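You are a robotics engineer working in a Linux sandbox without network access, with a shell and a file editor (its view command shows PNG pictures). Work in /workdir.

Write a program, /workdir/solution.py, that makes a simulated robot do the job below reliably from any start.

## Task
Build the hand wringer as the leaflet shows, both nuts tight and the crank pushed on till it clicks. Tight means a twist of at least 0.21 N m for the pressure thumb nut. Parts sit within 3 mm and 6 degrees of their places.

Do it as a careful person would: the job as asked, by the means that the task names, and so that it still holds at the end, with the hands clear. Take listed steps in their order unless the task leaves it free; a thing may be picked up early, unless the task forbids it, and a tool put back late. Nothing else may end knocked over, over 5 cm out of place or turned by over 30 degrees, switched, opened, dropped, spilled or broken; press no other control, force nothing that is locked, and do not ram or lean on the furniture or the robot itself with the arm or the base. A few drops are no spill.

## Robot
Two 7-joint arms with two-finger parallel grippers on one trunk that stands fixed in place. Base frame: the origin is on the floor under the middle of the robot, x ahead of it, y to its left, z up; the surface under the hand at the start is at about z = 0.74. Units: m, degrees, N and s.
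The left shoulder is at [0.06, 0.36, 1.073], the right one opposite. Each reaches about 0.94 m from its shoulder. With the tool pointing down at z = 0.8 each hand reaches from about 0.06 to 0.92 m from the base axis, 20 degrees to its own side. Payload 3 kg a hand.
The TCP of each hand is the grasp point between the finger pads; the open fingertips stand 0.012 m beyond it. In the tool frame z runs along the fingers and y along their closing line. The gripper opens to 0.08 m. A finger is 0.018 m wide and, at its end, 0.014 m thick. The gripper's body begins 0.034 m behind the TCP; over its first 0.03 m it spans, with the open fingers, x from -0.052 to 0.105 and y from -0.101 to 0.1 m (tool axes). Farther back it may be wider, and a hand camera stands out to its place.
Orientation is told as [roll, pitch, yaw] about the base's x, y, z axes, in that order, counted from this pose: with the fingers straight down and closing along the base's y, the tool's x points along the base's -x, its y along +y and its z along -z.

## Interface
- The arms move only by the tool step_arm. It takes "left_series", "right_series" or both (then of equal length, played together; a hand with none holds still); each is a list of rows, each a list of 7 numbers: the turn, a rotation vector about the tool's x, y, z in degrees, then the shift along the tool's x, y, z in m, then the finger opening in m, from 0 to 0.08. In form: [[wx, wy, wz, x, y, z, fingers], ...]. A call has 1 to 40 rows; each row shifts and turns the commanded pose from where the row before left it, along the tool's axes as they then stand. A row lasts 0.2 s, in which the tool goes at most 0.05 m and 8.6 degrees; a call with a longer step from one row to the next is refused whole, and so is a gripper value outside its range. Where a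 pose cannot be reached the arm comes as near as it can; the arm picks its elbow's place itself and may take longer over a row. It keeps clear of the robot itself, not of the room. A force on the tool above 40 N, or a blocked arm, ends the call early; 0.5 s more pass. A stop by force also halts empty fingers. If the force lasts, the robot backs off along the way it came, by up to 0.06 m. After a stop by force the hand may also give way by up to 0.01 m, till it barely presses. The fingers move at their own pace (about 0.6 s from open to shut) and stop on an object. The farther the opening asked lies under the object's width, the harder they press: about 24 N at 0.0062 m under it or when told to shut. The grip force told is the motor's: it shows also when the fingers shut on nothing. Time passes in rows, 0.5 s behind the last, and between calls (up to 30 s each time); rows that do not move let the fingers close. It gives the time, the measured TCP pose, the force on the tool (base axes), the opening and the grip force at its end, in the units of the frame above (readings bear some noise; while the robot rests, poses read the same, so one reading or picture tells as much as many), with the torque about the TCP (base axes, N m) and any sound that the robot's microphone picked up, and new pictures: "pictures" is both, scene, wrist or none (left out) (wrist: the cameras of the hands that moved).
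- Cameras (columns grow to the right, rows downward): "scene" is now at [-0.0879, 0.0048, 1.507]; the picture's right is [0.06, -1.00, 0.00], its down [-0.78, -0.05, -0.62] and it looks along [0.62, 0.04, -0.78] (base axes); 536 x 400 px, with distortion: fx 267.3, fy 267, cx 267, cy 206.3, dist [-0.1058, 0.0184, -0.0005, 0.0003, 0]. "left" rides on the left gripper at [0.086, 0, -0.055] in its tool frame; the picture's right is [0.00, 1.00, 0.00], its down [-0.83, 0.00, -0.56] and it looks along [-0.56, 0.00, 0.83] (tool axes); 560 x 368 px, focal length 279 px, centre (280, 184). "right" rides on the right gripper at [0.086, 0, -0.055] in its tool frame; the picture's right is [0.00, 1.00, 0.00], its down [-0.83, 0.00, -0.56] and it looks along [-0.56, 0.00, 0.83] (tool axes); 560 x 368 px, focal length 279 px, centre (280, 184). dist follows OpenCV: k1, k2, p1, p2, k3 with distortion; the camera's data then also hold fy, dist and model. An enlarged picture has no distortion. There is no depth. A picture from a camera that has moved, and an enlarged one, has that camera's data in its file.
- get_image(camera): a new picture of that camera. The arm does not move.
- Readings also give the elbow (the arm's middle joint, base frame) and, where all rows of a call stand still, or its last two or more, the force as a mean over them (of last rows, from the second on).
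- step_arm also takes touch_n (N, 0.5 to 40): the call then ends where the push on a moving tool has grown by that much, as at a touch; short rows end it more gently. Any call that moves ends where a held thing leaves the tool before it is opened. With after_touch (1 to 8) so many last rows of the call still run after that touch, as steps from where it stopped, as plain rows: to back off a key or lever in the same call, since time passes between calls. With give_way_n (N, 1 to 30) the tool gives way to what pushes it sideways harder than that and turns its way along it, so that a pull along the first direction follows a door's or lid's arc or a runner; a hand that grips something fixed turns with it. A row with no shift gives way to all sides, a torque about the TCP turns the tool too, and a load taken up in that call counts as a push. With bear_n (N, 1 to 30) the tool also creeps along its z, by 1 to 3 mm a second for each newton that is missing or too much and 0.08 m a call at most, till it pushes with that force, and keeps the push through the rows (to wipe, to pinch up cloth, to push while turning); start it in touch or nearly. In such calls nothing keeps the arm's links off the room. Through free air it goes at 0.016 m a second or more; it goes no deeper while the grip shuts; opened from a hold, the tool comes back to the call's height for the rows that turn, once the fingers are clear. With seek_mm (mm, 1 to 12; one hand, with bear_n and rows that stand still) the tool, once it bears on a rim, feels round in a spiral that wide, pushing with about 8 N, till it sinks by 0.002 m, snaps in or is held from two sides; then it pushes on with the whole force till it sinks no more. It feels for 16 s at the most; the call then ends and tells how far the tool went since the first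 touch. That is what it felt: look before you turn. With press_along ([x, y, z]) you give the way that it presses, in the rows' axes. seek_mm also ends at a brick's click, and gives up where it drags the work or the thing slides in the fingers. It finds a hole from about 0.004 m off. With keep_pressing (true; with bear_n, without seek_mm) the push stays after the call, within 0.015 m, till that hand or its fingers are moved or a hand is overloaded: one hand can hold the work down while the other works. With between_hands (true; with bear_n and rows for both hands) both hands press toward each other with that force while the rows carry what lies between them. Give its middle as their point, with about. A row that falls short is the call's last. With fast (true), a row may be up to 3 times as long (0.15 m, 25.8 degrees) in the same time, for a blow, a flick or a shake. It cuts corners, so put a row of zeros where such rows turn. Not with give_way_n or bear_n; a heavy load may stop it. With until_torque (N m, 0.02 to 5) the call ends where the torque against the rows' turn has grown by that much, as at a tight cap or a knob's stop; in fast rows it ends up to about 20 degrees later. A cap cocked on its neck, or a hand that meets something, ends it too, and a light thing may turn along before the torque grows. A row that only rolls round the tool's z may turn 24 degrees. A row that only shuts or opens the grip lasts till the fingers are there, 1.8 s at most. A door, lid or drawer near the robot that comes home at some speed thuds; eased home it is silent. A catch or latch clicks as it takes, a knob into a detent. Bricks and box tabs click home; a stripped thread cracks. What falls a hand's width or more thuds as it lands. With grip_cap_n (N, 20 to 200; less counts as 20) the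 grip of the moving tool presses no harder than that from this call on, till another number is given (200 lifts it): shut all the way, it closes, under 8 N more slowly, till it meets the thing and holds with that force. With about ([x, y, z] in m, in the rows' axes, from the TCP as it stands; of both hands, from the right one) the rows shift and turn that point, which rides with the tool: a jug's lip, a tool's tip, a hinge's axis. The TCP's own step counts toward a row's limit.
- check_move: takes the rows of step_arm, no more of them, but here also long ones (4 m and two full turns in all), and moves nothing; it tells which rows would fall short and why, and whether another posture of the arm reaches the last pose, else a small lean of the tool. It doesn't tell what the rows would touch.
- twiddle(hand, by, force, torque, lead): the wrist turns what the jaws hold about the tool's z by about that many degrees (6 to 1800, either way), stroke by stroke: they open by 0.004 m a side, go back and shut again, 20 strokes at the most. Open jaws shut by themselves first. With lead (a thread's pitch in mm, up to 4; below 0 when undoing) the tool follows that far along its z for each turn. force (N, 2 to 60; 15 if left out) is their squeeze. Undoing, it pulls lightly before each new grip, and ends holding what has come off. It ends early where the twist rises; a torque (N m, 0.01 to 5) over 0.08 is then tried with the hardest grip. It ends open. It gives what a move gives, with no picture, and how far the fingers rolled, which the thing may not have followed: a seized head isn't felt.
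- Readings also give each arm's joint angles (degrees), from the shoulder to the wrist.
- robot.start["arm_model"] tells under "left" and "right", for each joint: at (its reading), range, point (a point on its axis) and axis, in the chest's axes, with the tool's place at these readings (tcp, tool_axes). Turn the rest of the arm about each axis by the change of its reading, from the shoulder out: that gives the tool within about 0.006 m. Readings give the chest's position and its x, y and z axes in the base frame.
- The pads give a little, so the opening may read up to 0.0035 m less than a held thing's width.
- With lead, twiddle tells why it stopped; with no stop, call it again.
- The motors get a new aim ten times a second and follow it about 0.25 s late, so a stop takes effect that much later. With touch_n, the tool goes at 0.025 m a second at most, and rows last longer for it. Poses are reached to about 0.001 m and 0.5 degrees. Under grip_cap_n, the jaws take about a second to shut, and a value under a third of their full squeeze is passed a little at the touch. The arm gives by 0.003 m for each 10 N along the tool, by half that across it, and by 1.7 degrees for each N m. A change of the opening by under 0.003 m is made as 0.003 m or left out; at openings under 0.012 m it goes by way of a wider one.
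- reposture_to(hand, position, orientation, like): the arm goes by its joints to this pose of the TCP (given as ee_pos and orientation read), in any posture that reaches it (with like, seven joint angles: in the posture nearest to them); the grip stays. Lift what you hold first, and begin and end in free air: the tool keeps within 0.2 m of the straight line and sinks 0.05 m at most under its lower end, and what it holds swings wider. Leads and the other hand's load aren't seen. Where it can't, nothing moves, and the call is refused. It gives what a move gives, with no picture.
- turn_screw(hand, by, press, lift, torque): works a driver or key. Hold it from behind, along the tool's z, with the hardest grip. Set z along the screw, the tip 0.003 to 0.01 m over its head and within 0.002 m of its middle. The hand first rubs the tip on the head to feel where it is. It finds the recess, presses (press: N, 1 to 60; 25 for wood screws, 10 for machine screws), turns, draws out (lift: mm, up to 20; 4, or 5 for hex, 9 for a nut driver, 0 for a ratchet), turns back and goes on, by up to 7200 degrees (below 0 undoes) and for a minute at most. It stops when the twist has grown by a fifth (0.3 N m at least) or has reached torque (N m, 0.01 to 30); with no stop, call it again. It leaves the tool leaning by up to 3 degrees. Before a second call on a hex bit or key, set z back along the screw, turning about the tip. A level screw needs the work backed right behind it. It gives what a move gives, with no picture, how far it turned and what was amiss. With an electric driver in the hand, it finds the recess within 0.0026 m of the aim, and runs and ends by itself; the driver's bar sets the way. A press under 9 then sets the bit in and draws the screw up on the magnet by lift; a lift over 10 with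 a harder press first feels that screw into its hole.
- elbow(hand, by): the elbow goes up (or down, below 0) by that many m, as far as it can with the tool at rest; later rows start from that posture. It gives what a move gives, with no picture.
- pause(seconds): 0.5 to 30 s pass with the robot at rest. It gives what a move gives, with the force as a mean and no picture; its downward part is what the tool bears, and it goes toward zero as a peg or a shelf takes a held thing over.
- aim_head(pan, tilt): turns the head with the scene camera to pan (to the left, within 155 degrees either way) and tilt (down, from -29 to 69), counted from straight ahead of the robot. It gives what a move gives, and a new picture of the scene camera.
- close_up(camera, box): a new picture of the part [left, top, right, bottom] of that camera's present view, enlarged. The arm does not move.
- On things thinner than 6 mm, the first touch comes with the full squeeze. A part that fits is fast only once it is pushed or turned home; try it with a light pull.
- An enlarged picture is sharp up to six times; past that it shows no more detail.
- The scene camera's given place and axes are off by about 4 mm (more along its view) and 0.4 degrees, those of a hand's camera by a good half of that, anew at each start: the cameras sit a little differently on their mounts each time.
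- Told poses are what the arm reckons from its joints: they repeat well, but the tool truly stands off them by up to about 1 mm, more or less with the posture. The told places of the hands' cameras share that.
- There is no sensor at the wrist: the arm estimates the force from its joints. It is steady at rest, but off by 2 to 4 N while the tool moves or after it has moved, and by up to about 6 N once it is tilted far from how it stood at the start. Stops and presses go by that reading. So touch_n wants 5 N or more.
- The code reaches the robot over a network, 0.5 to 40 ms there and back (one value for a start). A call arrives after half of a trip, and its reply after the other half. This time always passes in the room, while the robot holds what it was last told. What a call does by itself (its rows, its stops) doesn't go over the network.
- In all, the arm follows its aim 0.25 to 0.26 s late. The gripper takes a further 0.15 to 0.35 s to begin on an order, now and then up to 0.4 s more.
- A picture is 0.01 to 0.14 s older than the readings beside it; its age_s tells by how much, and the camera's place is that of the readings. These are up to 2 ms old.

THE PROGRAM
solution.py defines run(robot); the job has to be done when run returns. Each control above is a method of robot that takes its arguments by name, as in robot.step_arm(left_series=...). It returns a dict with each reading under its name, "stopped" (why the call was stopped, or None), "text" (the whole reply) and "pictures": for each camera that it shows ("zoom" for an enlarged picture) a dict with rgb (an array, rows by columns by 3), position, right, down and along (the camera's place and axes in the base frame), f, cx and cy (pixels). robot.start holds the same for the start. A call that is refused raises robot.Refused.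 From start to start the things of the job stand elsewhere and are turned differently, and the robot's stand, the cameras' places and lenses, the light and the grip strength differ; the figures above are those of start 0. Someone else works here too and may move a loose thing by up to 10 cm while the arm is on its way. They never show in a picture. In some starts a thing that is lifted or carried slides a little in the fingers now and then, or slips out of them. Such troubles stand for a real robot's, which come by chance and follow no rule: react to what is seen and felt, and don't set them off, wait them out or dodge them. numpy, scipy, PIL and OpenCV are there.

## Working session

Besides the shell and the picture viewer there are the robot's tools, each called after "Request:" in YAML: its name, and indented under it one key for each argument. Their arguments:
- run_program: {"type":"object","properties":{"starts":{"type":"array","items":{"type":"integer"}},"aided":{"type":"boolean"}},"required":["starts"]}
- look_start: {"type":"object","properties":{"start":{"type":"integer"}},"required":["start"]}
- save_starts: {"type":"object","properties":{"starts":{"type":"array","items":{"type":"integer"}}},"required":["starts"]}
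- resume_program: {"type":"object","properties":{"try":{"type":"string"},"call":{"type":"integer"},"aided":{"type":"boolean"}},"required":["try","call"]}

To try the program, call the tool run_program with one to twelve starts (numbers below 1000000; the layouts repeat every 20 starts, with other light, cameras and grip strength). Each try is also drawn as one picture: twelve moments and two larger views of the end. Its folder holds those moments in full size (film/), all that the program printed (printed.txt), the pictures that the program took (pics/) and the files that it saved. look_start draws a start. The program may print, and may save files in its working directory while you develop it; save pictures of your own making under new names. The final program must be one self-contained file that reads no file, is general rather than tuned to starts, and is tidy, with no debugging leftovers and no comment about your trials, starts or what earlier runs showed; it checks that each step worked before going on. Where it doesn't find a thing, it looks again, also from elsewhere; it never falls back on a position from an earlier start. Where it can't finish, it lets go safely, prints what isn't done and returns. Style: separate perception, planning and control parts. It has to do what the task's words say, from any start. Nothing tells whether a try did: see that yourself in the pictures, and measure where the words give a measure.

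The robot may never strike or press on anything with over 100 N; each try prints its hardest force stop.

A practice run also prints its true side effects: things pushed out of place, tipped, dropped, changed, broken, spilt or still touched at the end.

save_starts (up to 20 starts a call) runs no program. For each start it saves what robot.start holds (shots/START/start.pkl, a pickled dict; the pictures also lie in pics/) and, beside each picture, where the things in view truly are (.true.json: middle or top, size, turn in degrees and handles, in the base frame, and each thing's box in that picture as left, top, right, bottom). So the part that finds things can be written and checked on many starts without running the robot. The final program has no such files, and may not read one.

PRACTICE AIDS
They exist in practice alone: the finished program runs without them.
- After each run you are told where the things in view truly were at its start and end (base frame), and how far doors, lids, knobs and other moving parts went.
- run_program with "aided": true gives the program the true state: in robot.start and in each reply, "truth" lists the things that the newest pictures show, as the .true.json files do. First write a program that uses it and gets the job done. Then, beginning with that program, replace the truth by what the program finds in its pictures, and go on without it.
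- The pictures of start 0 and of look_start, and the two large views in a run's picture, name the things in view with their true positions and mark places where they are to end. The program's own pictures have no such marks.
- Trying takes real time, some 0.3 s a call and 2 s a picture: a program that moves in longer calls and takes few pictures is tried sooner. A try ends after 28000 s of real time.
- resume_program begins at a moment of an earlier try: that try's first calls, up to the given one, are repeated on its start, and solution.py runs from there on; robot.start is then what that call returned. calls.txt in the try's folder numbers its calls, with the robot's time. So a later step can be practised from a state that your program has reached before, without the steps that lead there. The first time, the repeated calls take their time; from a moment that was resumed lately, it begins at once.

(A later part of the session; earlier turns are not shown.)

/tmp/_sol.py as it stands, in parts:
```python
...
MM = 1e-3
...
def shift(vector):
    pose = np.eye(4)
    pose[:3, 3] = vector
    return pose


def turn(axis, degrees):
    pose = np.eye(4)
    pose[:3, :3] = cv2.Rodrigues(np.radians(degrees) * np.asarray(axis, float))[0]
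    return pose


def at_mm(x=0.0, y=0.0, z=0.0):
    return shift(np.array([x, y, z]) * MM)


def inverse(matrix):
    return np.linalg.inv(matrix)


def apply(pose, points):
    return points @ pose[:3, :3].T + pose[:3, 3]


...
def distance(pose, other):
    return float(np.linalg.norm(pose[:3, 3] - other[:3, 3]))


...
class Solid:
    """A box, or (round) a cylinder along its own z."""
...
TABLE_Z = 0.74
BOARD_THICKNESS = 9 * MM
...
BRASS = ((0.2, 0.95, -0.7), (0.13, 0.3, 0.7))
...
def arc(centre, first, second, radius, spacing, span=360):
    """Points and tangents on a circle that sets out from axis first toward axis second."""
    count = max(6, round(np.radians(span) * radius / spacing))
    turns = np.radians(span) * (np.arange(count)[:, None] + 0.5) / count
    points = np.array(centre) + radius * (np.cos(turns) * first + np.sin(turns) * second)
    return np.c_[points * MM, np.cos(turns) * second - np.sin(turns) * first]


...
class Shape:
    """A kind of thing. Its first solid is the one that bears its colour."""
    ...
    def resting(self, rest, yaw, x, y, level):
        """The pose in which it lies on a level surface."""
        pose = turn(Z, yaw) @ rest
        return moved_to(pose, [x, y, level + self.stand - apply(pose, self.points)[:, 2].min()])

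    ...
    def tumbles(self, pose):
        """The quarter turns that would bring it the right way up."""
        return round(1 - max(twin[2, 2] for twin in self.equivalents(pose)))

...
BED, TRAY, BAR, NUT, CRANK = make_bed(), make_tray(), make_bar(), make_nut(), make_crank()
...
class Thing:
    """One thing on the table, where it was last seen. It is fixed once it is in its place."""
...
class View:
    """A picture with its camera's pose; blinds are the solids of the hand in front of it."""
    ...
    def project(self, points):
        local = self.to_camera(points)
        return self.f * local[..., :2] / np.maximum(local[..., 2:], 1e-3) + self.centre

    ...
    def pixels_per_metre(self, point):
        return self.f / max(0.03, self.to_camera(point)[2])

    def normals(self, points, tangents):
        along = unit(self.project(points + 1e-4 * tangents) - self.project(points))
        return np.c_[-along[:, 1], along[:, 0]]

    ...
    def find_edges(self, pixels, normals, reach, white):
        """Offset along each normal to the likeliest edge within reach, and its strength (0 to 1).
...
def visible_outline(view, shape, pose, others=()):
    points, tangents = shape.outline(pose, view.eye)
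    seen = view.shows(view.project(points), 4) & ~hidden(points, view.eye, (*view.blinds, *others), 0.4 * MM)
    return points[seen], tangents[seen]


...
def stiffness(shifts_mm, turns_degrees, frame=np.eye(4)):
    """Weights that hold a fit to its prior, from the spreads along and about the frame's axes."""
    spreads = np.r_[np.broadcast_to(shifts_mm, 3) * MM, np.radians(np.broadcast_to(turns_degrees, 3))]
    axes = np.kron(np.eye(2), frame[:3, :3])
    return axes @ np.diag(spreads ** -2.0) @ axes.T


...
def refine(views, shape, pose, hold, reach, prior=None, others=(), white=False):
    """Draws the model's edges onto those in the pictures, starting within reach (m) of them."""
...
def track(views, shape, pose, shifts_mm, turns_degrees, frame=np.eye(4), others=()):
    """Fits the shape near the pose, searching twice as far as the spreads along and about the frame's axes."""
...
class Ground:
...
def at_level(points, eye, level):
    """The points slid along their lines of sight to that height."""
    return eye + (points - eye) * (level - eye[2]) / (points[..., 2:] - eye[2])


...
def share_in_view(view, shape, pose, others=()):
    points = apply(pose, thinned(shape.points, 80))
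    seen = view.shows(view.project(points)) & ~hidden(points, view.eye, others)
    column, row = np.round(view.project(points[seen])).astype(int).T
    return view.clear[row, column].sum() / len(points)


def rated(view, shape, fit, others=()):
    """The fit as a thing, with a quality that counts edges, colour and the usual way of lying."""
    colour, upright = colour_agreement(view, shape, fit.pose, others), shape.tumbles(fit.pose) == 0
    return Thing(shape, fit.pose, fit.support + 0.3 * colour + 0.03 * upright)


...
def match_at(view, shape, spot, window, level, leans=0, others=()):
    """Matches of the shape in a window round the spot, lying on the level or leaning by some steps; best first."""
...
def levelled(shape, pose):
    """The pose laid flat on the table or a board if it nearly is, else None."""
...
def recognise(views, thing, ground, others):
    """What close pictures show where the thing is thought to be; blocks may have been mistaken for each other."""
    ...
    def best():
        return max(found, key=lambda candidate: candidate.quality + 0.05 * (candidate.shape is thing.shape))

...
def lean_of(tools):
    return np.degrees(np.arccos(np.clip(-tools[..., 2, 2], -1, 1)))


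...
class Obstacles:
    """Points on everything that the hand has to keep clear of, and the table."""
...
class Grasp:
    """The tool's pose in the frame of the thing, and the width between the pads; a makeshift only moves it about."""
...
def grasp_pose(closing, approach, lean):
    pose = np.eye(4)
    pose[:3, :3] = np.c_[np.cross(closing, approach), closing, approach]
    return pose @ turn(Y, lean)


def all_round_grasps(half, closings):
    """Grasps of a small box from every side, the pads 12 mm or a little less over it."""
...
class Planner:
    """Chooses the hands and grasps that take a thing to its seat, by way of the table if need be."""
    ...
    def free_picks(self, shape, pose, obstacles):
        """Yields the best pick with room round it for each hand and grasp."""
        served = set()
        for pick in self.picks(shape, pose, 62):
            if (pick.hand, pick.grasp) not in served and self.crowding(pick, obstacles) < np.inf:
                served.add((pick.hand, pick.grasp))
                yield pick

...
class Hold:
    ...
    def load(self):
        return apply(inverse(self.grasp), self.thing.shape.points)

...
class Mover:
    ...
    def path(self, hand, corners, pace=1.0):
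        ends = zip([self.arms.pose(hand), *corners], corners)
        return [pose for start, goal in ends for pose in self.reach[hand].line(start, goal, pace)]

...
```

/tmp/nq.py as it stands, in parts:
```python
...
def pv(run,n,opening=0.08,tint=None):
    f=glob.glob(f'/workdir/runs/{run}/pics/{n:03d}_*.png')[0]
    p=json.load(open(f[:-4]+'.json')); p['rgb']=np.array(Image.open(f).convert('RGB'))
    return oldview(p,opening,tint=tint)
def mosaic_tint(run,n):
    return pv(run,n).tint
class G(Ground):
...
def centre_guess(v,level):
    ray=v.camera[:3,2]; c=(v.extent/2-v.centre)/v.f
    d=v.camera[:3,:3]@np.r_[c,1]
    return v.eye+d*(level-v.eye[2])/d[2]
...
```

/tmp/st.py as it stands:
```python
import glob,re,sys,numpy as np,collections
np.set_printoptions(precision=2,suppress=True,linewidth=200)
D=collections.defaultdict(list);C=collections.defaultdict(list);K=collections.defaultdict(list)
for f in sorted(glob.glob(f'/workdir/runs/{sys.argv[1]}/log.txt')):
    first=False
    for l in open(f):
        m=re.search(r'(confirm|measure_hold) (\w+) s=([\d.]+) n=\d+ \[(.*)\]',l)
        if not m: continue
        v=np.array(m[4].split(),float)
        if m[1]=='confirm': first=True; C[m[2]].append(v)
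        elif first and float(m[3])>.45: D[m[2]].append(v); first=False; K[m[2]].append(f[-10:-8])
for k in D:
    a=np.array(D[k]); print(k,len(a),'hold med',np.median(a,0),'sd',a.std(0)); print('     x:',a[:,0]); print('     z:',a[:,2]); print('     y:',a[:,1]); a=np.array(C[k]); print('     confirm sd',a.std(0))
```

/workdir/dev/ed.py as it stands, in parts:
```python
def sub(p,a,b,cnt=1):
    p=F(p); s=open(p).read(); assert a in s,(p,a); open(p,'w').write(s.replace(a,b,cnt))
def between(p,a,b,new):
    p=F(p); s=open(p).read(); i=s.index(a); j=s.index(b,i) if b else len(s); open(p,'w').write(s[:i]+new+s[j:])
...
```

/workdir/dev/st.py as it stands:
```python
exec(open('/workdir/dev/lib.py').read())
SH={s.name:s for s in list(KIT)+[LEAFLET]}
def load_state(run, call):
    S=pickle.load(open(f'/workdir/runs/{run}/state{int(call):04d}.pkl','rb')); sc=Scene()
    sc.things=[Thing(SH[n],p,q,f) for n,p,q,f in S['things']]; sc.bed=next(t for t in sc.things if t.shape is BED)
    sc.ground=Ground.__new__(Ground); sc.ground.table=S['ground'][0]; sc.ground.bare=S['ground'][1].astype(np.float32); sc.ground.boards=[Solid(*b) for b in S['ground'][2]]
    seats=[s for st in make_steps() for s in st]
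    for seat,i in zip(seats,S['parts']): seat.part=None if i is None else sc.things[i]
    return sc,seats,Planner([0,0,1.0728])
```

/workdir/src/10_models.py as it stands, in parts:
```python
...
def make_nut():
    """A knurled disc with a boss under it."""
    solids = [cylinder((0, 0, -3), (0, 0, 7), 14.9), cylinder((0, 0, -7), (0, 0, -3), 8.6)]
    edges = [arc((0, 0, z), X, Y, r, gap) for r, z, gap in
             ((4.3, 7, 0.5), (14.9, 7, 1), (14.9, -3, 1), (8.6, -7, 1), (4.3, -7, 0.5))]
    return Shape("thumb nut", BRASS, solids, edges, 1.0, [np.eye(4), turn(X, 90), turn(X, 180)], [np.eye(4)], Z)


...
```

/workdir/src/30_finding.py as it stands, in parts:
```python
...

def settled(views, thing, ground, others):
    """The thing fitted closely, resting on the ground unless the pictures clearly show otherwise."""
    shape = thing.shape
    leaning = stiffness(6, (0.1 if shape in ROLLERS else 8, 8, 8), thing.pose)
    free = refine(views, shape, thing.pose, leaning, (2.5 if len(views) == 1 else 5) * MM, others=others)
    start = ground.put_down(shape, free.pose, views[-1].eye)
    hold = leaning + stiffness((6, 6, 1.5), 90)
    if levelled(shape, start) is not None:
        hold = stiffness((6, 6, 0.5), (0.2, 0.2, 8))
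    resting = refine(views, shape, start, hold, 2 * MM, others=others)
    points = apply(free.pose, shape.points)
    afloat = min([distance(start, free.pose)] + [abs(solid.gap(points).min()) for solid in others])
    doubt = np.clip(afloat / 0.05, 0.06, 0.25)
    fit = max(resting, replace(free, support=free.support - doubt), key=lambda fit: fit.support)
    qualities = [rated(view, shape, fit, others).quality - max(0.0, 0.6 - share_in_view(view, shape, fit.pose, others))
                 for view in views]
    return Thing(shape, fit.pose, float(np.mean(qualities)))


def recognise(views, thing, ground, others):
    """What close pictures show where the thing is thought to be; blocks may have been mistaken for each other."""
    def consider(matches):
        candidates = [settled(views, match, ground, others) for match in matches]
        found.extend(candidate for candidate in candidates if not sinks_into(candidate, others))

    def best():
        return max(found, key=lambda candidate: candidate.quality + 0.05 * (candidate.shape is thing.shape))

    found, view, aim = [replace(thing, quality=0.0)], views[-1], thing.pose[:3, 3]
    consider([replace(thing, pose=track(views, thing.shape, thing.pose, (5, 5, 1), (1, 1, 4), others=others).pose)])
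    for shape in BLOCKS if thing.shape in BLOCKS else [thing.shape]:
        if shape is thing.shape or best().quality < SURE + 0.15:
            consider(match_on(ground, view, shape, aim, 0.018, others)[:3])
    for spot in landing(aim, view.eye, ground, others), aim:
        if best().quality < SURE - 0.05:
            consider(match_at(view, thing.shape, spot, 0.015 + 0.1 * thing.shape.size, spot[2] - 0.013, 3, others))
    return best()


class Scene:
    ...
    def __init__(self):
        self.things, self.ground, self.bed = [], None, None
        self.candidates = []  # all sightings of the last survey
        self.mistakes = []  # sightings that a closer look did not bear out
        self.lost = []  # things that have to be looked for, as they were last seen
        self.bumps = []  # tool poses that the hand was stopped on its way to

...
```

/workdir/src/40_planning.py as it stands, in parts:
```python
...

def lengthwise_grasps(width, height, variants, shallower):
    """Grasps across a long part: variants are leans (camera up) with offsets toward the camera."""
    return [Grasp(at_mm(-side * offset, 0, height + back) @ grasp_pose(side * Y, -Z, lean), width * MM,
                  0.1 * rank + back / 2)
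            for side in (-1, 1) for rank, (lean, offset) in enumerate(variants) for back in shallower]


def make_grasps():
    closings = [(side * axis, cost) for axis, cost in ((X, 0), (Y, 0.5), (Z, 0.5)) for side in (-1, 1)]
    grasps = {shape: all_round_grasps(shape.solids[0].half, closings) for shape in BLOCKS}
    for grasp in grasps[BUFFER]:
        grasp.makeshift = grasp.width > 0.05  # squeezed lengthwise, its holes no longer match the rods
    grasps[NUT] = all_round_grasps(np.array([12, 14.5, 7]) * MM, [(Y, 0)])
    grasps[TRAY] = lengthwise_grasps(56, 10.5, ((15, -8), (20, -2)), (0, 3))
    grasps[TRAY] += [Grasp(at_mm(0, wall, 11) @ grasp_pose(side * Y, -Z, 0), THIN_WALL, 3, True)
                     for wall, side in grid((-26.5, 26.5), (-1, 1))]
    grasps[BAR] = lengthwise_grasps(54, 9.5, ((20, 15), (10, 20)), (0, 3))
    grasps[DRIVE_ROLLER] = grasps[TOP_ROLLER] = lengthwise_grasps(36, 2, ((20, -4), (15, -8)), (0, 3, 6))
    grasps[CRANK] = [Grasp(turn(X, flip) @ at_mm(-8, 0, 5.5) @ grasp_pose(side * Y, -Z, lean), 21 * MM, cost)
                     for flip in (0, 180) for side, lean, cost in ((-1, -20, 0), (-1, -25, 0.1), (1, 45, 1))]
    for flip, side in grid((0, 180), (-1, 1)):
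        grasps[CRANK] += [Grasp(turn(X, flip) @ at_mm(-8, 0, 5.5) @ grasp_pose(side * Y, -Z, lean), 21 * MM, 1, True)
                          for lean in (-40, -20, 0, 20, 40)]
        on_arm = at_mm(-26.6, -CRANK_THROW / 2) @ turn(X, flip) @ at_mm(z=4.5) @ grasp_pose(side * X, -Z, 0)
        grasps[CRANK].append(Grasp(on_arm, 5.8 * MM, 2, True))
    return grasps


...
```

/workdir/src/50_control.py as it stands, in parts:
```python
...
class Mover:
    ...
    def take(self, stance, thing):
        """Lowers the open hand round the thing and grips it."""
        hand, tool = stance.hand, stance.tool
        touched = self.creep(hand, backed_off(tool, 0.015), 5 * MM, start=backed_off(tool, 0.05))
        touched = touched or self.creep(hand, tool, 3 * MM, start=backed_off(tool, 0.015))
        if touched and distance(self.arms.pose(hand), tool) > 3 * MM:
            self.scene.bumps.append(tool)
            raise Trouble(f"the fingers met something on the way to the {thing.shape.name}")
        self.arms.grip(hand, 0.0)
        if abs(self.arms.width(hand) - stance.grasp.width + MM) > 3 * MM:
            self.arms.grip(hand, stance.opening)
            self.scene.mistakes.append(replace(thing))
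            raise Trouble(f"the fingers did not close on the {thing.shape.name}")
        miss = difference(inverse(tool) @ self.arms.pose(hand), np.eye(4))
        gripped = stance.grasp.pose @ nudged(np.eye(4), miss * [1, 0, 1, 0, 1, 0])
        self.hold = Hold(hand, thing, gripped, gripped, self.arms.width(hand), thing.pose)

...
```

View /tmp/a.png

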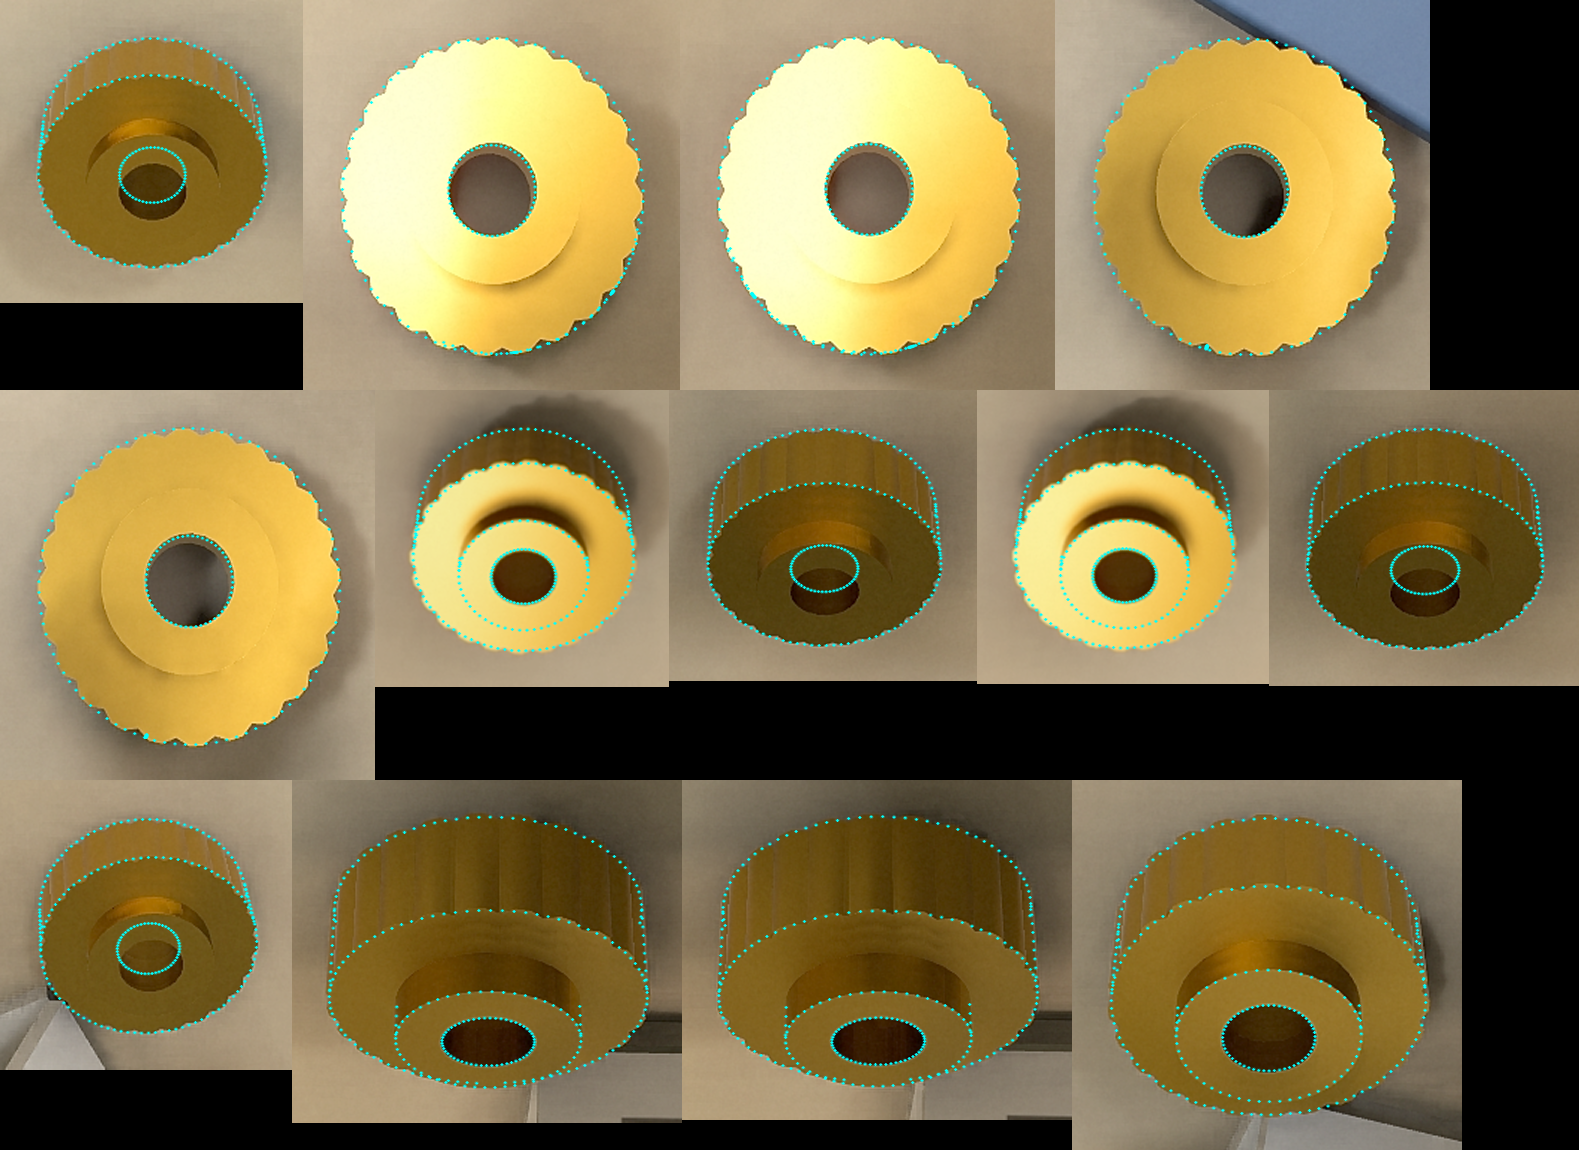

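```bash
cd /workdir; cat > /tmp/nq2.py <<'EOF'
exec(open('/tmp/nq.py').read().split("if __name__")[0])
# grasps chosen for a boss-up nut and how much of the disc's widest line the pads cover
pl=Planner([0,0,1.0728]); ob=Obstacles([],[])
pose=NUT.resting(turn(X,180),0,.73,-.28,TABLE_Z)
out={}
for p in pl.free_picks(NUT,pose,ob):
    line=np.c_[np.zeros(101),np.zeros(101),np.linspace(-3,7,101)]*MM
    l=apply(inverse(p.grasp.pose),line)
    cov=np.mean((np.abs(l[:,0])<9*MM)&(l[:,2]<12*MM))*10
    out.setdefault(int(round(lean_of(p.tool))),set()).add(round(cov,1))
print(out)
run='031_start107'
tints={'right':mosaic_tint(run,1015),'left':mosaic_tint(run,1010)}
def groups(v,pose):
    pts,tan=visible_outline(v,NUT,pose); loc=apply(inverse(pose),pts)/MM; r=np.hypot(loc[:,0],loc[:,1])
    sc=v.pixels_per_metre(pose[:3,3]); reach=max(2.5,.6*MM*sc)
    miss,st=v.find_edges(v.project(pts),v.normals(pts,tan),reach,False); f=st*np.exp(-.5*(miss/(reach/2))**2)
    return ' '.join('%s %d %.2f'%(k,m.sum(),f[m].mean() if m.any() else 0) for k,m in (('hole',r<5),('boss',(r>5)&(r<10)),('rim',r>10)))
for n,h,op in [(751,'right',.08),(767,'right',.08),(670,'right',.08),(715,'right',.08),(998,'left',.08),(1004,'right',.08),(1042,'right',.08),(946,'right',.08),(630,'right',.08),(686,'right',.08),(692,'right',.049)]:
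    v=pv(run,n,op,tints[h]); c=centre_guess(v,TABLE_Z+.007)
    lev=TABLE_Z+(BOARD_THICKNESS if n==630 else 0)
    f=match_at(v,NUT,np.r_[c[:2],0],.02,lev)[0]; row=str(n)
    for rest in (np.eye(4),turn(X,180)):
        mid=apply(f.pose,np.array([0,0,2*MM])); p=NUT.resting(rest,0,0,0,lev); z=apply(p,np.array([0,0,2*MM]))[2]
        q=at_level(mid,v.eye,z); p=NUT.resting(rest,0,q[0],q[1],lev)
        fit=refine([v],NUT,p,stiffness((6,6,.5),(.2,.2,8)),2*MM)
        row+=' | %.2f '%fit.support+groups(v,fit.pose)
    print(row)
EOF
timeout 200 python3 /tmp/nq2.py
```

```text
{0: {np.float64(8.0), np.float64(3.1), np.float64(5.5)}, 5: {np.float64(3.0), np.float64(5.4), np.float64(7.9)}, 10: {np.float64(2.9), np.float64(5.4), np.float64(7.9)}, 15: {np.float64(2.8), np.float64(5.3)}, 20: {np.float64(2.6), np.float64(5.1)}, 25: {np.float64(2.3), np.float64(5.0)}, 30: {np.float64(1.8), np.float64(4.7)}, 35: {np.float64(1.2), np.float64(4.2)}, 40: {np.float64(0.3), np.float64(3.5)}, 45: {np.float64(0.0), np.float64(2.5)}, 50: {np.float64(0.9), np.float64(0.0)}, 55: {np.float64(0.0)}}
751 | 0.67 hole 54 0.35 boss 0 0.00 rim 163 0.78 | 0.70 hole 54 0.92 boss 62 0.46 rim 163 0.72
767 | 0.65 hole 54 0.29 boss 0 0.00 rim 163 0.77 | 0.69 hole 54 0.93 boss 62 0.46 rim 163 0.70
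670 | 0.64 hole 54 0.36 boss 0 0.00 rim 162 0.73 | 0.67 hole 54 0.93 boss 62 0.46 rim 162 0.66
715 | 0.66 hole 54 0.33 boss 0 0.00 rim 163 0.77 | 0.68 hole 54 0.94 boss 62 0.48 rim 163 0.66
998 | 0.61 hole 54 0.21 boss 0 0.00 rim 162 0.74 | 0.66 hole 54 0.94 boss 62 0.42 rim 162 0.66
1004 | 0.70 hole 54 0.42 boss 0 0.00 rim 163 0.79 | 0.69 hole 54 0.92 boss 62 0.44 rim 163 0.71
1042 | 0.67 hole 54 0.37 boss 0 0.00 rim 163 0.77 | 0.68 hole 54 0.91 boss 62 0.45 rim 163 0.69
946 | 0.63 hole 54 0.35 boss 0 0.00 rim 163 0.72 | 0.65 hole 54 0.88 boss 62 0.44 rim 163 0.65
630 | 0.74 hole 54 0.97 boss 0 0.00 rim 163 0.66 | 0.32 hole 54 0.26 boss 62 0.03 rim 163 0.45
686 | 0.73 hole 54 0.92 boss 0 0.00 rim 163 0.67 | 0.34 hole 54 0.26 boss 62 0.07 rim 163 0.47
692 | 0.72 hole 54 0.87 boss 0 0.00 rim 162 0.67 | 0.34 hole 54 0.26 boss 62 0.09 rim 162 0.47
```

```bash
cd /workdir; cat > /tmp/e32.py <<'EOF'
exec(open('/workdir/dev/ed.py').read())
sub('10','''    """A knurled disc with a boss under it."""''','''    """A knurled disc with a boss under it; the hole counts most, as it tells which way up the nut lies."""''')
sub('10','((4.3, 7, 0.5), (14.9, 7, 1), (14.9, -3, 1), (8.6, -7, 1), (4.3, -7, 0.5))]','((4.3, 7, 0.25), (14.9, 7, 1), (14.9, -3, 1), (8.6, -7, 2), (4.3, -7, 0.25))]')
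sub('40','''def lengthwise_grasps(''','''def nut_grasps():
    """Grasps across the disc from every side, aimed at the nearer end of its axis so that the pads lie well over it."""
    return [Grasp(at_mm(z=np.clip(12 * np.cos(np.radians(lean)), -7, 7)) @ grasp_pose(Y, -Z, lean) @ at_mm(z=-back),
                  29 * MM, 0.025 * back ** 2) for lean, back in itertools.product(range(0, 360, 5), (0, 2.5, 5))]


def lengthwise_grasps(''')
sub('40','''all_round_grasps(np.array([12, 14.5, 7]) * MM, [(Y, 0)])''','nut_grasps()')
sub('50','''            self.scene.mistakes.append(replace(thing))
''','''            self.scene.mistakes.append(replace(thing))
            self.scene.bumps.append(tool)
''')
sub('30','''# tool poses that the hand was stopped on its way to''','''# tool poses that the hand did not get to, or got no grip in''')
sub('30','''def settled(views''','''def close_quality(view, shape, fit, others):
    return rated(view, shape, fit, others).quality - max(0.0, 0.6 - share_in_view(view, shape, fit.pose, others))


def settled(views''')
between('30','''    qualities = [rated(view, shape, fit, others).quality - max''','''def recognise(''','''    return Thing(shape, fit.pose, float(np.mean([close_quality(view, shape, fit, others) for view in views])))


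def borne_out(views, thing, others):
    """The thing, rated no lower than the pictures allow once each is granted the error of its camera's place."""
    fits = [refine([view], thing.shape, thing.pose, stiffness(1, 0.5), 2 * MM, others=others) for view in views]
    least = min(close_quality(view, thing.shape, fit, others) for view, fit in zip(views, fits))
    return replace(thing, quality=max(thing.quality, least - 0.03))


''')
sub('30','''3, others))
    return best()''','''3, others))
    return borne_out(views, best(), others) if len(views) > 1 and best().quality > 0 else best()''')
EOF
cat dev/ed.py; python3 /tmp/e32.py; diff -r /tmp/src_030 src
```

```text
def sub(p,a,b,cnt=1):
    p=F(p); s=open(p).read(); assert a in s,(p,a); open(p,'w').write(s.replace(a,b,cnt))
def between(p,a,b,new):
    p=F(p); s=open(p).read(); i=s.index(a); j=s.index(b,i) if b else len(s); open(p,'w').write(s[:i]+new+s[j:])
def F(p):
    import glob
    return glob.glob(f'/workdir/src/{p:02d}_*')[0] if isinstance(p,int) else pTraceback (most recent call last):
  File "/tmp/e32.py", line 2, in <module>
    sub('10','''    """A knurled disc with a boss under it."""''','''    """A knurled disc with a boss under it; the hole counts most, as it tells which way up the nut lies."""''')
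    ~~~^^^^^^^^^^^^^^^^^^^^^^^^^^^^^^^^^^^^^^^^^^^^^^^^^^^^^^^^^^^^^^^^^^^^^^^^^^^^^^^^^^^^^^^^^^^^^^^^^^^^^^^^^^^^^^^^^^^^^^^^^^^^^^^^^^^^^^^^^^^^^^^^^^^^^^^^^^^^^^^^^^^^^^^^^^^^^
  File "<string>", line 2, in sub
FileNotFoundError: [Errno 2] No such file or directory: '10'
```

```bash
cd /workdir; sed -i -E "s/^(sub|between)\('([0-9]+)'/\1(\2/" /tmp/e32.py; python3 /tmp/e32.py; diff -r /tmp/src_030 src; cat > /tmp/nq3.py <<'EOF'
exec(open('/tmp/nq.py').read().split("if __name__")[0])
pl=Planner([0,0,1.0728]); ob=Obstacles([],[])
for name,rest in (('boss up',turn(X,180)),('edge',turn(X,90)),('upright',np.eye(4))):
    pose=NUT.resting(rest,30,.6,-.28,TABLE_Z); out={}
    for p in pl.free_picks(NUT,pose,ob):
        l=apply(inverse(p.grasp.pose),np.c_[np.zeros(101),np.zeros(101),np.linspace(-3,7,101)]*MM)
        out.setdefault(int(round(lean_of(p.tool))),set()).add(round(float(np.mean((np.abs(l[:,0])<9*MM)&(l[:,2]<12*MM))*10),1))
    print(name,dict(sorted(out.items())))
run='031_start107'
tints={'right':mosaic_tint(run,1015),'left':mosaic_tint(run,1010)}
for n,h,op in [(751,'right',.08),(767,'right',.08),(670,'right',.08),(715,'right',.08),(756,'right',.049),(998,'left',.08),(1004,'right',.08),(1042,'right',.08),(946,'right',.08),(686,'right',.08),(692,'right',.049)]:
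    v=pv(run,n,op,tints[h]); c=centre_guess(v,TABLE_Z+.007)
    f=recognise([v],Thing(NUT,NUT.resting(np.eye(4),0,c[0],c[1],TABLE_Z)),G(),[])
    print(n,'q %.2f'%f.quality,'tumbles',NUT.tumbles(f.pose),'lev',levelled(NUT,f.pose) is not None)
vs=[pv(run,998,.08,tints['left']),pv(run,1004,.08,tints['right'])]
f=recognise(vs[:1],Thing(NUT,NUT.resting(np.eye(4),0,.63,.1,TABLE_Z)),G(),[])
g=recognise(vs,f,G(),[]); print('two views %.2f'%g.quality,NUT.tumbles(g.pose),'joint %.2f'%settled(vs,g,G(),[]).quality)
EOF
timeout 250 python3 /tmp/nq3.py; ls /tmp/*.py | tr '\n' ' '; ls dev
```

```text
diff -r /tmp/src_030/10_models.py src/10_models.py
188c188
<     """A knurled disc with a boss under it."""
---
>     """A knurled disc with a boss under it; the hole counts most, as it tells which way up the nut lies."""
191c191
<              ((4.3, 7, 0.5), (14.9, 7, 1), (14.9, -3, 1), (8.6, -7, 1), (4.3, -7, 0.5))]
---
>              ((4.3, 7, 0.25), (14.9, 7, 1), (14.9, -3, 1), (8.6, -7, 2), (4.3, -7, 0.25))]
diff -r /tmp/src_030/30_finding.py src/30_finding.py
224a225,228
> def close_quality(view, shape, fit, others):
>     return rated(view, shape, fit, others).quality - max(0.0, 0.6 - share_in_view(view, shape, fit.pose, others))
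> 
> 
239,241c243,250
<     qualities = [rated(view, shape, fit, others).quality - max(0.0, 0.6 - share_in_view(view, shape, fit.pose, others))
<                  for view in views]
<     return Thing(shape, fit.pose, float(np.mean(qualities)))
---
>     return Thing(shape, fit.pose, float(np.mean([close_quality(view, shape, fit, others) for view in views])))
> 
> 
> def borne_out(views, thing, others):
>     """The thing, rated no lower than the pictures allow once each is granted the error of its camera's place."""
>     fits = [refine([view], thing.shape, thing.pose, stiffness(1, 0.5), 2 * MM, others=others) for view in views]
>     least = min(close_quality(view, thing.shape, fit, others) for view, fit in zip(views, fits))
>     return replace(thing, quality=max(thing.quality, least - 0.03))
261c270
<     return best()
---
>     return borne_out(views, best(), others) if len(views) > 1 and best().quality > 0 else best()
272c281
<         self.bumps = []  # tool poses that the hand was stopped on its way to
---
>         self.bumps = []  # tool poses that the hand did not get to, or got no grip in
diff -r /tmp/src_030/40_planning.py src/40_planning.py
170a171,176
> def nut_grasps():
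>     """Grasps across the disc from every side, aimed at the nearer end of its axis so that the pads lie well over it."""
>     return [Grasp(at_mm(z=np.clip(12 * np.cos(np.radians(lean)), -7, 7)) @ grasp_pose(Y, -Z, lean) @ at_mm(z=-back),
>                   29 * MM, 0.025 * back ** 2) for lean, back in itertools.product(range(0, 360, 5), (0, 2.5, 5))]
> 
> 
183c189
<     grasps[NUT] = all_round_grasps(np.array([12, 14.5, 7]) * MM, [(Y, 0)])
---
>     grasps[NUT] = nut_grasps()
diff -r /tmp/src_030/50_control.py src/50_control.py
278a279
>             self.scene.bumps.append(tool)
boss up {0: {3.0, 5.4, 7.9}, 5: {8.0, 3.1, 5.5}, 10: {8.1, 3.2, 5.6}, 15: {3.3, 5.8}, 20: {3.5, 6.1}, 25: {3.8, 6.4}, 30: {4.1, 6.9}, 35: {4.6, 7.5}, 40: {8.4, 5.1}, 45: {8.7, 5.8}, 50: {6.8, 7.7}, 55: {7.1}}
edge {0: {10.0}, 5: {10.0}, 10: {10.0}, 15: {9.2, 10.0}, 20: {8.4, 10.0}, 25: {10.0, 7.8}, 30: {10.0, 7.3}, 35: {10.0, 7.1}, 40: {10.0, 6.8, 7.7}, 45: {8.7, 9.8, 10.0, 5.8}, 50: {8.4, 9.1, 10.0, 5.1}, 55: {8.5, 10.0, 4.6, 7.5}}
upright {0: {9.4, 10.0, 6.9}, 5: {9.5, 10.0, 7.0}, 10: {9.6, 10.0, 7.1}, 15: {9.8, 7.2}, 20: {10.0, 7.4}, 25: {10.0, 7.7}, 30: {8.0, 10.0}, 35: {8.5, 10.0}, 40: {9.1, 10.0}, 45: {9.8, 10.0}, 50: {10.0}, 55: {10.0}}
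751 q 0.99 tumbles 2 lev True
767 q 0.99 tumbles 2 lev True
670 q 1.00 tumbles 2 lev True
715 q 1.00 tumbles 2 lev True
756 q 0.91 tumbles 0 lev True
998 q 0.90 tumbles 2 lev True
1004 q 0.96 tumbles 2 lev True
1042 q 0.94 tumbles 2 lev True
946 q 0.96 tumbles 2 lev True
686 q 1.09 tumbles 0 lev True
692 q 1.06 tumbles 0 lev True
two views 0.62 2 joint 0.62
/tmp/_sol.py /tmp/a.py /tmp/cb.py /tmp/ct.py /tmp/e.py /tmp/e1.py /tmp/e2.py /tmp/e3.py /tmp/e32.py /tmp/e4.py /tmp/exp1.py /tmp/final_030.py /tmp/lay.py /tmp/nq.py /tmp/nq2.py /tmp/nq3.py /tmp/opt.py /tmp/p.py /tmp/r.py /tmp/st.py /tmp/t.py /tmp/t1.py /tmp/t2.py /tmp/t3.py /tmp/t4.py /tmp/t5.py /tmp/t5_1.py /tmp/t5_2.5.py /tmp/t6.py /tmp/t7.py /tmp/t8.py /tmp/t9.py build.sh
calib.py
crops.py
cs.py
dbg.py
dbg0.py
e1.py
e2.py
e3.py
e_common.py
e_reach.py
ed.py
ev_survey.py
inject.py
kshow.py
lg.sh
lib.py
meas.py
mkresume.py
mont.py
opt.py
resume.py
showg.py
st.py
t_drop.py
t_plan.py
t_rec.py
tr.sh
why.py
x_base.py
```

```bash
cd /workdir; cat > /tmp/nq4.py <<'EOF'
exec(open('/tmp/nq.py').read().split("if __name__")[0])
run='031_start107'
tints={'right':mosaic_tint(run,1015),'left':mosaic_tint(run,1010)}
vs=[pv(run,998,.08,tints['left']),pv(run,1004,.08,tints['right'])]
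fs=[recognise([v],Thing(NUT,NUT.resting(np.eye(4),0,.63,.095,TABLE_Z)),G(),[]) for v in vs]
d=(fs[0].pose-fs[1].pose)[:3,3]; print('told cameras differ by',d*1e3)
base=vs[1].camera.copy()
for err in ([0,0,0],[1,0,0],[1.5,0,0],[2.5,0,0],[0,1.5,0],[0,3,0]):
    vs[1].camera=shift(d+np.array(err)*MM)@base; vs[1].eye=vs[1].camera[:3,3]
    j=settled(vs,fs[0],G(),[]); print(err,'joint %.2f'%j.quality,'borne %.2f'%borne_out(vs,j,[]).quality)
EOF
timeout 250 python3 /tmp/nq4.py; ls runs/028_start85 | head -30; sed -n 1,60p dev/dbg.py
```

```text
told cameras differ by [ 2.49  3.47 -1.02]
[0, 0, 0] joint 0.93 borne 0.93
[1, 0, 0] joint 0.73 borne 0.91
[1.5, 0, 0] joint 0.69 borne 0.90
[2.5, 0, 0] joint 0.65 borne 0.91
[0, 1.5, 0] joint 0.95 borne 0.95
[0, 3, 0] joint 0.83 borne 0.93
calls.txt
film
film.png
k001_find_bed_bedbe.pkl
k002_find_bed_bedbe.pkl
k003_find_bed_bedbe.pkl
k004_hand_eye_bedbe.pkl
k005_hand_eye_bedbe.pkl
k006_hand_eye_bedbe.pkl
k007_find_bed_bedbe.pkl
k008_find_bed_bedbe.pkl
k009_find_bed_bedbe.pkl
k010_hand_eye_bedbe.pkl
k011_hand_eye_bedbe.pkl
k012_hand_eye_bedbe.pkl
k013_survey.pkl
k014_recognise_lowbl.pkl
k015_confirm_lowbl.pkl
k016_measure_hold_lowbl.pkl
k017_measure_hold_lowbl.pkl
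k018_find_bed_bedbe.pkl
k019_measure_hold_lowbl.pkl
k020_find_bed_bedbe.pkl
k021_find_bed_bedbe.pkl
k022_seated_lowbl.pkl
k023_recognise_lowbl.pkl
k024_confirm_lowbl.pkl
k025_measure_hold_lowbl.pkl
k026_recognise_lowbl.pkl
k027_confirm_lowbl.pkl

# ======== DEBUG
import pickle, time, traceback, sys
np.set_printoptions(precision=2, suppress=True, linewidth=200)
def mmdeg(d): return np.r_[d[:3]*1e3, np.degrees(d[3:])]
_LOG = open('log.txt', 'w', buffering=1); _N = [0]; _B = [None]; _CALLS=[0]
def log(*a): print(f'[{_CALLS[0]} t{_B[0].arms.reading["time"]:.0f} c{time.process_time():.0f}]', *a, file=_LOG)
def _pack(v): return dict(png=cv2.imencode('.webp', np.clip(v.rgb, 0, 255).astype(np.uint8), [cv2.IMWRITE_WEBP_QUALITY, 95])[1], lens=(v.f, *(v.centre + .5)), camera=v.camera, blinds=[(s.pose, s.half) for s in v.blinds], tint=v.tint)
def _sol(ss): return [(s.pose, s.half, s.round) for s in ss]
def keep(name, views, **extra):
    _N[0] += 1
    pickle.dump(dict(views=[_pack(v) for v in views], **extra), open(f'k{_N[0]:03d}_{name}.pkl', 'wb'))
    return f'k{_N[0]:03d}'
def short(shape): return shape.name.split()[0][:3] + shape.name.split()[-1][:2]
_track = track
_LAST = [None]
def track(views, shape, pose, shifts_mm, turns_degrees, frame=np.eye(4), others=()):
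    fit = _track(views, shape, pose, shifts_mm, turns_degrees, frame, others)
    who = sys._getframe(1).f_code.co_name
    if who not in ('measure_seated', 'recognise', '<listcomp>'):
        k = keep(who + '_' + short(shape), views, shape=shape.name, prior=pose, pose=fit.pose, spreads=(shifts_mm, turns_degrees), frame=frame, others=_sol(others))
        log(' ', k, who, short(shape), f's={fit.support:.2f} n={fit.count}', mmdeg(difference(inverse(frame) @ fit.pose, inverse(frame) @ pose)))
    elif who == 'measure_seated' and (_LAST[0] is None or fit.support > _LAST[0].support): _LAST[0] = fit
    return fit
_recognise = recognise
def recognise(views, thing, ground, others):
    r = _recognise(views, thing, ground, others)
    k = keep('recognise_' + short(thing.shape), views, shape=r.shape.name, prior=thing.pose, pose=r.pose, others=_sol(others), was=thing.shape.name)
    log(' ', k, 'recognise', len(views), short(thing.shape), '->', short(r.shape), f'q={r.quality:.2f}', r.pose[:3, 3] * 1e3, 'd', mmdeg(difference(r.pose, r.shape.nearest_twin(thing.pose, r.pose))), 'flat' if levelled(r.shape, r.pose) is not None else 'LEAN')
    return r
def wrap(cls, name, before=None, after=None):
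    f = getattr(cls, name)
    def g(self, *a, **k):
        if before: before(self, *a, **k)
        try: r = f(self, *a, **k)
        except Trouble as e:
            if not getattr(e, 'told', 0): e.told = 1; log('TROUBLE in', name, ':', e)
            raise
        except Exception as e:
            if not getattr(e, 'told', 0): e.told = 1; log('TROUBLE CRASH', traceback.format_exc())
            raise
        if after: after(self, r, *a, **k)
        return r
    setattr(cls, name, g)
def _ms(self, r, seat, thing, sight):
    k = keep('seated_' + short(seat.shape), [sight.close], shape=seat.shape.name, prior=self.scene.bed.pose @ seat.pose, pose=thing.pose, others=_sol(self.scene.cover(thing)), bed=self.scene.bed.pose)
    log(' ', k, 'SEATED', short(seat.shape), f'end {np.sign(seat.pose[0, 3]):.0f} s={_LAST[0].support:.2f}', None if r is None else mmdeg(r)); _LAST[0] = None
wrap(Lookout, 'measure_seated', after=_ms)
wrap(Lookout, 'calibrate', after=lambda s, r, h: log('mount', h, mmdeg(difference(r, np.eye(4))), 'bed', s.scene.bed.pose[:3, 3] * 1e3, round(heading(s.scene.bed.pose[:3, 0]), 2)))
def _upd(s, r, views):
    k = keep('survey', views, things=[(t.shape.name, t.pose, t.quality, t.fixed) for t in s.things])
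    log(k, 'stock', ' '.join(f'{short(t.shape)}:{t.quality:.2f}' for t in s.things if not t.fixed), 'missing', [short(x) for x in s.missing(s.things)])
wrap(Scene, 'update', after=_upd)
def _way(s, r, ways):
    if not r: return log('NOWAY', sys._getframe(2).f_code.co_name)
    p, e = r; R = s.planner.reach[p.hand]
    log('WAY', sys._getframe(2).f_code.co_name, p.hand, 'pick', p.tool[:3, 3], f'yaw {R.wrist(p.tool)[0]:.0f} lean {lean_of(p.tool):.0f} open {p.opening:.3f} w {p.grasp.width:.3f} cost {p.cost:.1f}', 'end', e.tool[:3, 3], f'yaw {R.wrist(e.tool)[0]:.0f} lean {lean_of(e.tool):.0f} open {e.opening:.3f} cost {e.cost:.1f}')
wrap(Builder, 'first_feasible', after=_way)
wrap(Builder, 'slide', before=lambda s, r, l: log('SLIDE', short(r.shape), round(l * 1e3, 2)))
wrap(Mover, 'shove', before=lambda s, h, a, b, t: log('SHOVE', short(t.shape), h, a[:3, 3] * 1e3, b[:3, 3] * 1e3, round(lean_of(a))))
```

```bash
cd /workdir; cat > /tmp/nq5.py <<'EOF'
exec(open('/tmp/nq.py').read().split("if __name__")[0])
OLD=Shape("thumb nut", BRASS, NUT.solids, [arc((0, 0, z), X, Y, r, gap) for r, z, gap in ((4.3, 7, 0.5), (14.9, 7, 1), (14.9, -3, 1), (8.6, -7, 1), (4.3, -7, 0.5))], 1.0, NUT.rests, [np.eye(4)], Z)
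def V(p): return View(cv2.imdecode(p['png'],1),p['lens'],p['camera'],[Solid(*b) for b in p['blinds']],p['tint'])
res={}
files=sorted(glob.glob('/workdir/runs/02[78]_*/k*thunu.pkl'))[int(sys.argv[1])::2]
t0=time.time()
for f in files:
    if time.time()-t0>100: break
    k=pickle.load(open(f,'rb')); kind=os.path.basename(f)[5:-10]; vs=[V(p) for p in k['views']]; oth=[Solid(*o) for o in k['others']]
    if 'spreads' in k: fits=[track(vs,s,k['prior'],*k['spreads'],k['frame'],oth) for s in (OLD,NUT)]
    elif kind=='seated': fits=[track(vs,s,k['pose'],(1.2,1.2,3),(1,1,1),k['bed'],oth) for s in (OLD,NUT)]
    else: fits=[refine(vs,s,k['pose'],stiffness((6,6,.5),(.2,.2,8)),2*MM,others=oth) for s in (OLD,NUT)]
    d=distance(fits[0].pose,fits[1].pose)*1e3; a=np.degrees(np.arccos(min(1,fits[0].pose[:3,2]@fits[1].pose[:3,2])))
    res.setdefault(kind,[]).append((fits[0].support,fits[1].support,d,a))
    if fits[1].support<fits[0].support-.06 or d>1: print(f[14:],'%.2f %.2f d %.1f a %.1f'%(fits[0].support,fits[1].support,d,a))
for kind,r in res.items():
    r=np.array(r); print(kind,len(r),'old min/med %.2f %.2f new min/med %.2f %.2f  shift med/max %.2f %.2f tilt max %.1f'%(r[:,0].min(),np.median(r[:,0]),r[:,1].min(),np.median(r[:,1]),np.median(r[:,2]),r[:,2].max(),r[:,3].max()))
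EOF
(timeout 200 python3 /tmp/nq5.py 0 > /tmp/o0.txt 2>&1 &) ; sleep 1; timeout 200 python3 /tmp/nq5.py 1; sleep 3; cat /tmp/o0.txt
```

```text
confirm 29 old min/med 0.72 0.82 new min/med 0.80 0.85  shift med/max 0.05 0.27 tilt max 0.1
measure_hold 62 old min/med 0.79 0.86 new min/med 0.77 0.89  shift med/max 0.03 0.20 tilt max 0.1
recognise 26 old min/med 0.73 0.81 new min/med 0.76 0.84  shift med/max 0.07 0.31 tilt max 0.1
seated 101 old min/med 0.69 0.83 new min/med 0.74 0.86  shift med/max 0.08 0.22 tilt max 0.6
027_start82/k161_recognise_thunu.pkl 0.68 0.61 d 0.0 a 0.0
recognise 33 old min/med 0.68 0.81 new min/med 0.61 0.84  shift med/max 0.07 0.18 tilt max 0.1
measure_hold 64 old min/med 0.78 0.86 new min/med 0.77 0.89  shift med/max 0.03 0.21 tilt max 0.1
confirm 21 old min/med 0.77 0.83 new min/med 0.80 0.86  shift med/max 0.04 0.17 tilt max 0.1
seated 101 old min/med 0.67 0.83 new min/med 0.70 0.86  shift med/max 0.08 0.26 tilt max 0.5
```

```bash
cd /workdir; sed -n 1,70p dev/t_drop.py; sed -n 1,40p dev/ev_survey.py
```

```text
# t_drop.py seed n : random drop poses, planner only
exec(open('/workdir/dev/st.py').read())
rng=np.random.default_rng(int(sys.argv[1])); only=sys.argv[3:]
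runs=[os.path.basename(d) for d in sorted(glob.glob('/workdir/runs/015_*')) if not d.endswith(('45','51'))]
for it in range(int(sys.argv[2])):
    while True:
        run=rng.choice(runs); f=rng.choice(glob.glob(f'/workdir/runs/{run}/state*.pkl')); sc,seats,P=load_state(run,f[-8:-4])
        seat=next((s for s in seats if s.part is None),None)
        if seat and sc.loose(seat.shape) and (not only or any(o in seat.shape.name for o in only)): break
    sh=seat.shape; th=sc.loose(sh)[0]; ob=obstacles_in(sc,th)
    for k in range(200):
        ri=rng.integers(len(sh.rests)); xy=th.pose[:2,3]+(sc.bed.pose[:2,3]-th.pose[:2,3])*rng.uniform(0,.8)+rng.normal(0,.05,2)
        pose=sh.resting(sh.rests[ri],rng.uniform(0,360),*xy,sc.ground.level(xy)); pts=apply(pose,sh.points)
        if ob.tree.query(pts)[0].min()>0.003 and np.ptp(sc.ground.levels(pts))==0 and sc.ground.table[sc.ground.cells(pts)].all(): break
    th.pose=pose; o=f'{run[-2:]} {sh.name[:10]} rest{ri} at {xy.round(2)} gap {ob.tree.query(pts)[0].min()*1e3:.0f}:'; t0=time.time()
    for k in range(6):
        ob=obstacles_in(sc,th); empty=[s for s in seats if s.shape is sh and s.part is None]
        w=next((w for s in empty for w in itertools.islice(P.to_seat(th.pose,s,sc.bed.pose,ob),1)),None)
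        if w: o+=f' seat[{lean_of(w[1].tool):.0f}>{lean_of(w[2].tool):.0f}]'; break
        b=P.blocker(th,sc)
        if b:
            ob=obstacles_in(sc,b); w=next(P.to_open(b,list(P.free_picks(b.shape,b.pose,ob)),sc.ground,ob),None); o+=f' aside({b.shape.name[:6]})'
            if not w: o+='FAIL'; break
            b.pose=w[2].pose; continue
        w=next(P.by_table(th,seat,sc.bed.pose,sc.ground,ob),None)
        if not w: o+=' FAIL'; break
        o+=f' {w[1].hand[0]}[{lean_of(w[1].tool):.0f}>{lean_of(w[2].tool):.0f}]'; th.pose=w[2].pose
    else: o+=' LOOP'
    print(o,f'{time.time()-t0:.0f}s',flush=True)
exec(open('/workdir/dev/lib.py').read())
from multiprocessing import Pool
def job(d):
    s=int(d.split('start')[-1]); t0=time.time()
    vs=[loadview(f) for f in sorted(glob.glob(d+'/v*_sv.pkl'))[:4]]
    g=Ground(vs); L=find_leaflet(vs[2:])
    c=take_stock(vs,KIT,g,[L]); ch=pick_out([t for t in c if t.quality>PLAUSIBLE],KIT,[L]); T=truth_of(s)
    o=f'{s} t={time.time()-t0:.0f} L={L.quality:.2f} b={len(g.boards)} '
    for sh in KIT:
        err=lambda t:min(np.linalg.norm(centre_of(t)-u['centre']) for u in T if NAMES[u['name']] is sh)*1e3
        q=[f'{t.quality:.2f}'+(f'!{err(t):.0f}' if err(t)>7 else '') for t in ch if t.shape is sh]
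        false=max([t.quality for t in c if t.shape is sh and err(t)>20],default=0)
        o+=f" {sh.name.split()[0][:3]}{sh.name.split()[-1][:2]}:"+','.join(q+['MISS']*(KIT[sh]-len(q)))+(f'(f{false:.2f})' if false>.7 else '')
    pickle.dump(dict(things=[(t.shape.name,t.pose,t.quality) for t in ch+[L]],boards=[(b.pose,b.half) for b in g.boards],table=g.table,wood=g.bare),open(f'/tmp/scene{s%20}.pkl','wb'))
    sheet([overlay(v,[(t.shape,t.pose) for t in ch+[L]],.7,crop=False) for v in vs],f'/tmp/sv{s}.png')
    ims=[]
    for t in c:
        e=min(np.linalg.norm(centre_of(t)-u['centre']) for u in T if NAMES[u['name']] is t.shape)*1e3
        if e>7 and (t in ch or t.quality>.8):
            for v in [v for v in vs if share_in_view(v,t.shape,t.pose)>.6][:2]:
                im=overlay(v,[(t.shape,t.pose)],1.6,maxw=250); cv2.putText(im,f'{s} {t.shape.name[:5]} {t.quality:.2f}',(2,12),0,.45,(0,255,255),1); ims.append(im)
    return o,ims
if __name__=='__main__':
    with Pool(2) as p:
        ims=[]
        for o,i in p.map(job,[d for a in sys.argv[1:] for d in sorted(glob.glob('/workdir/runs/'+a))]): print(o); ims+=i
        if ims: sheet(ims,'/tmp/a.png')
```

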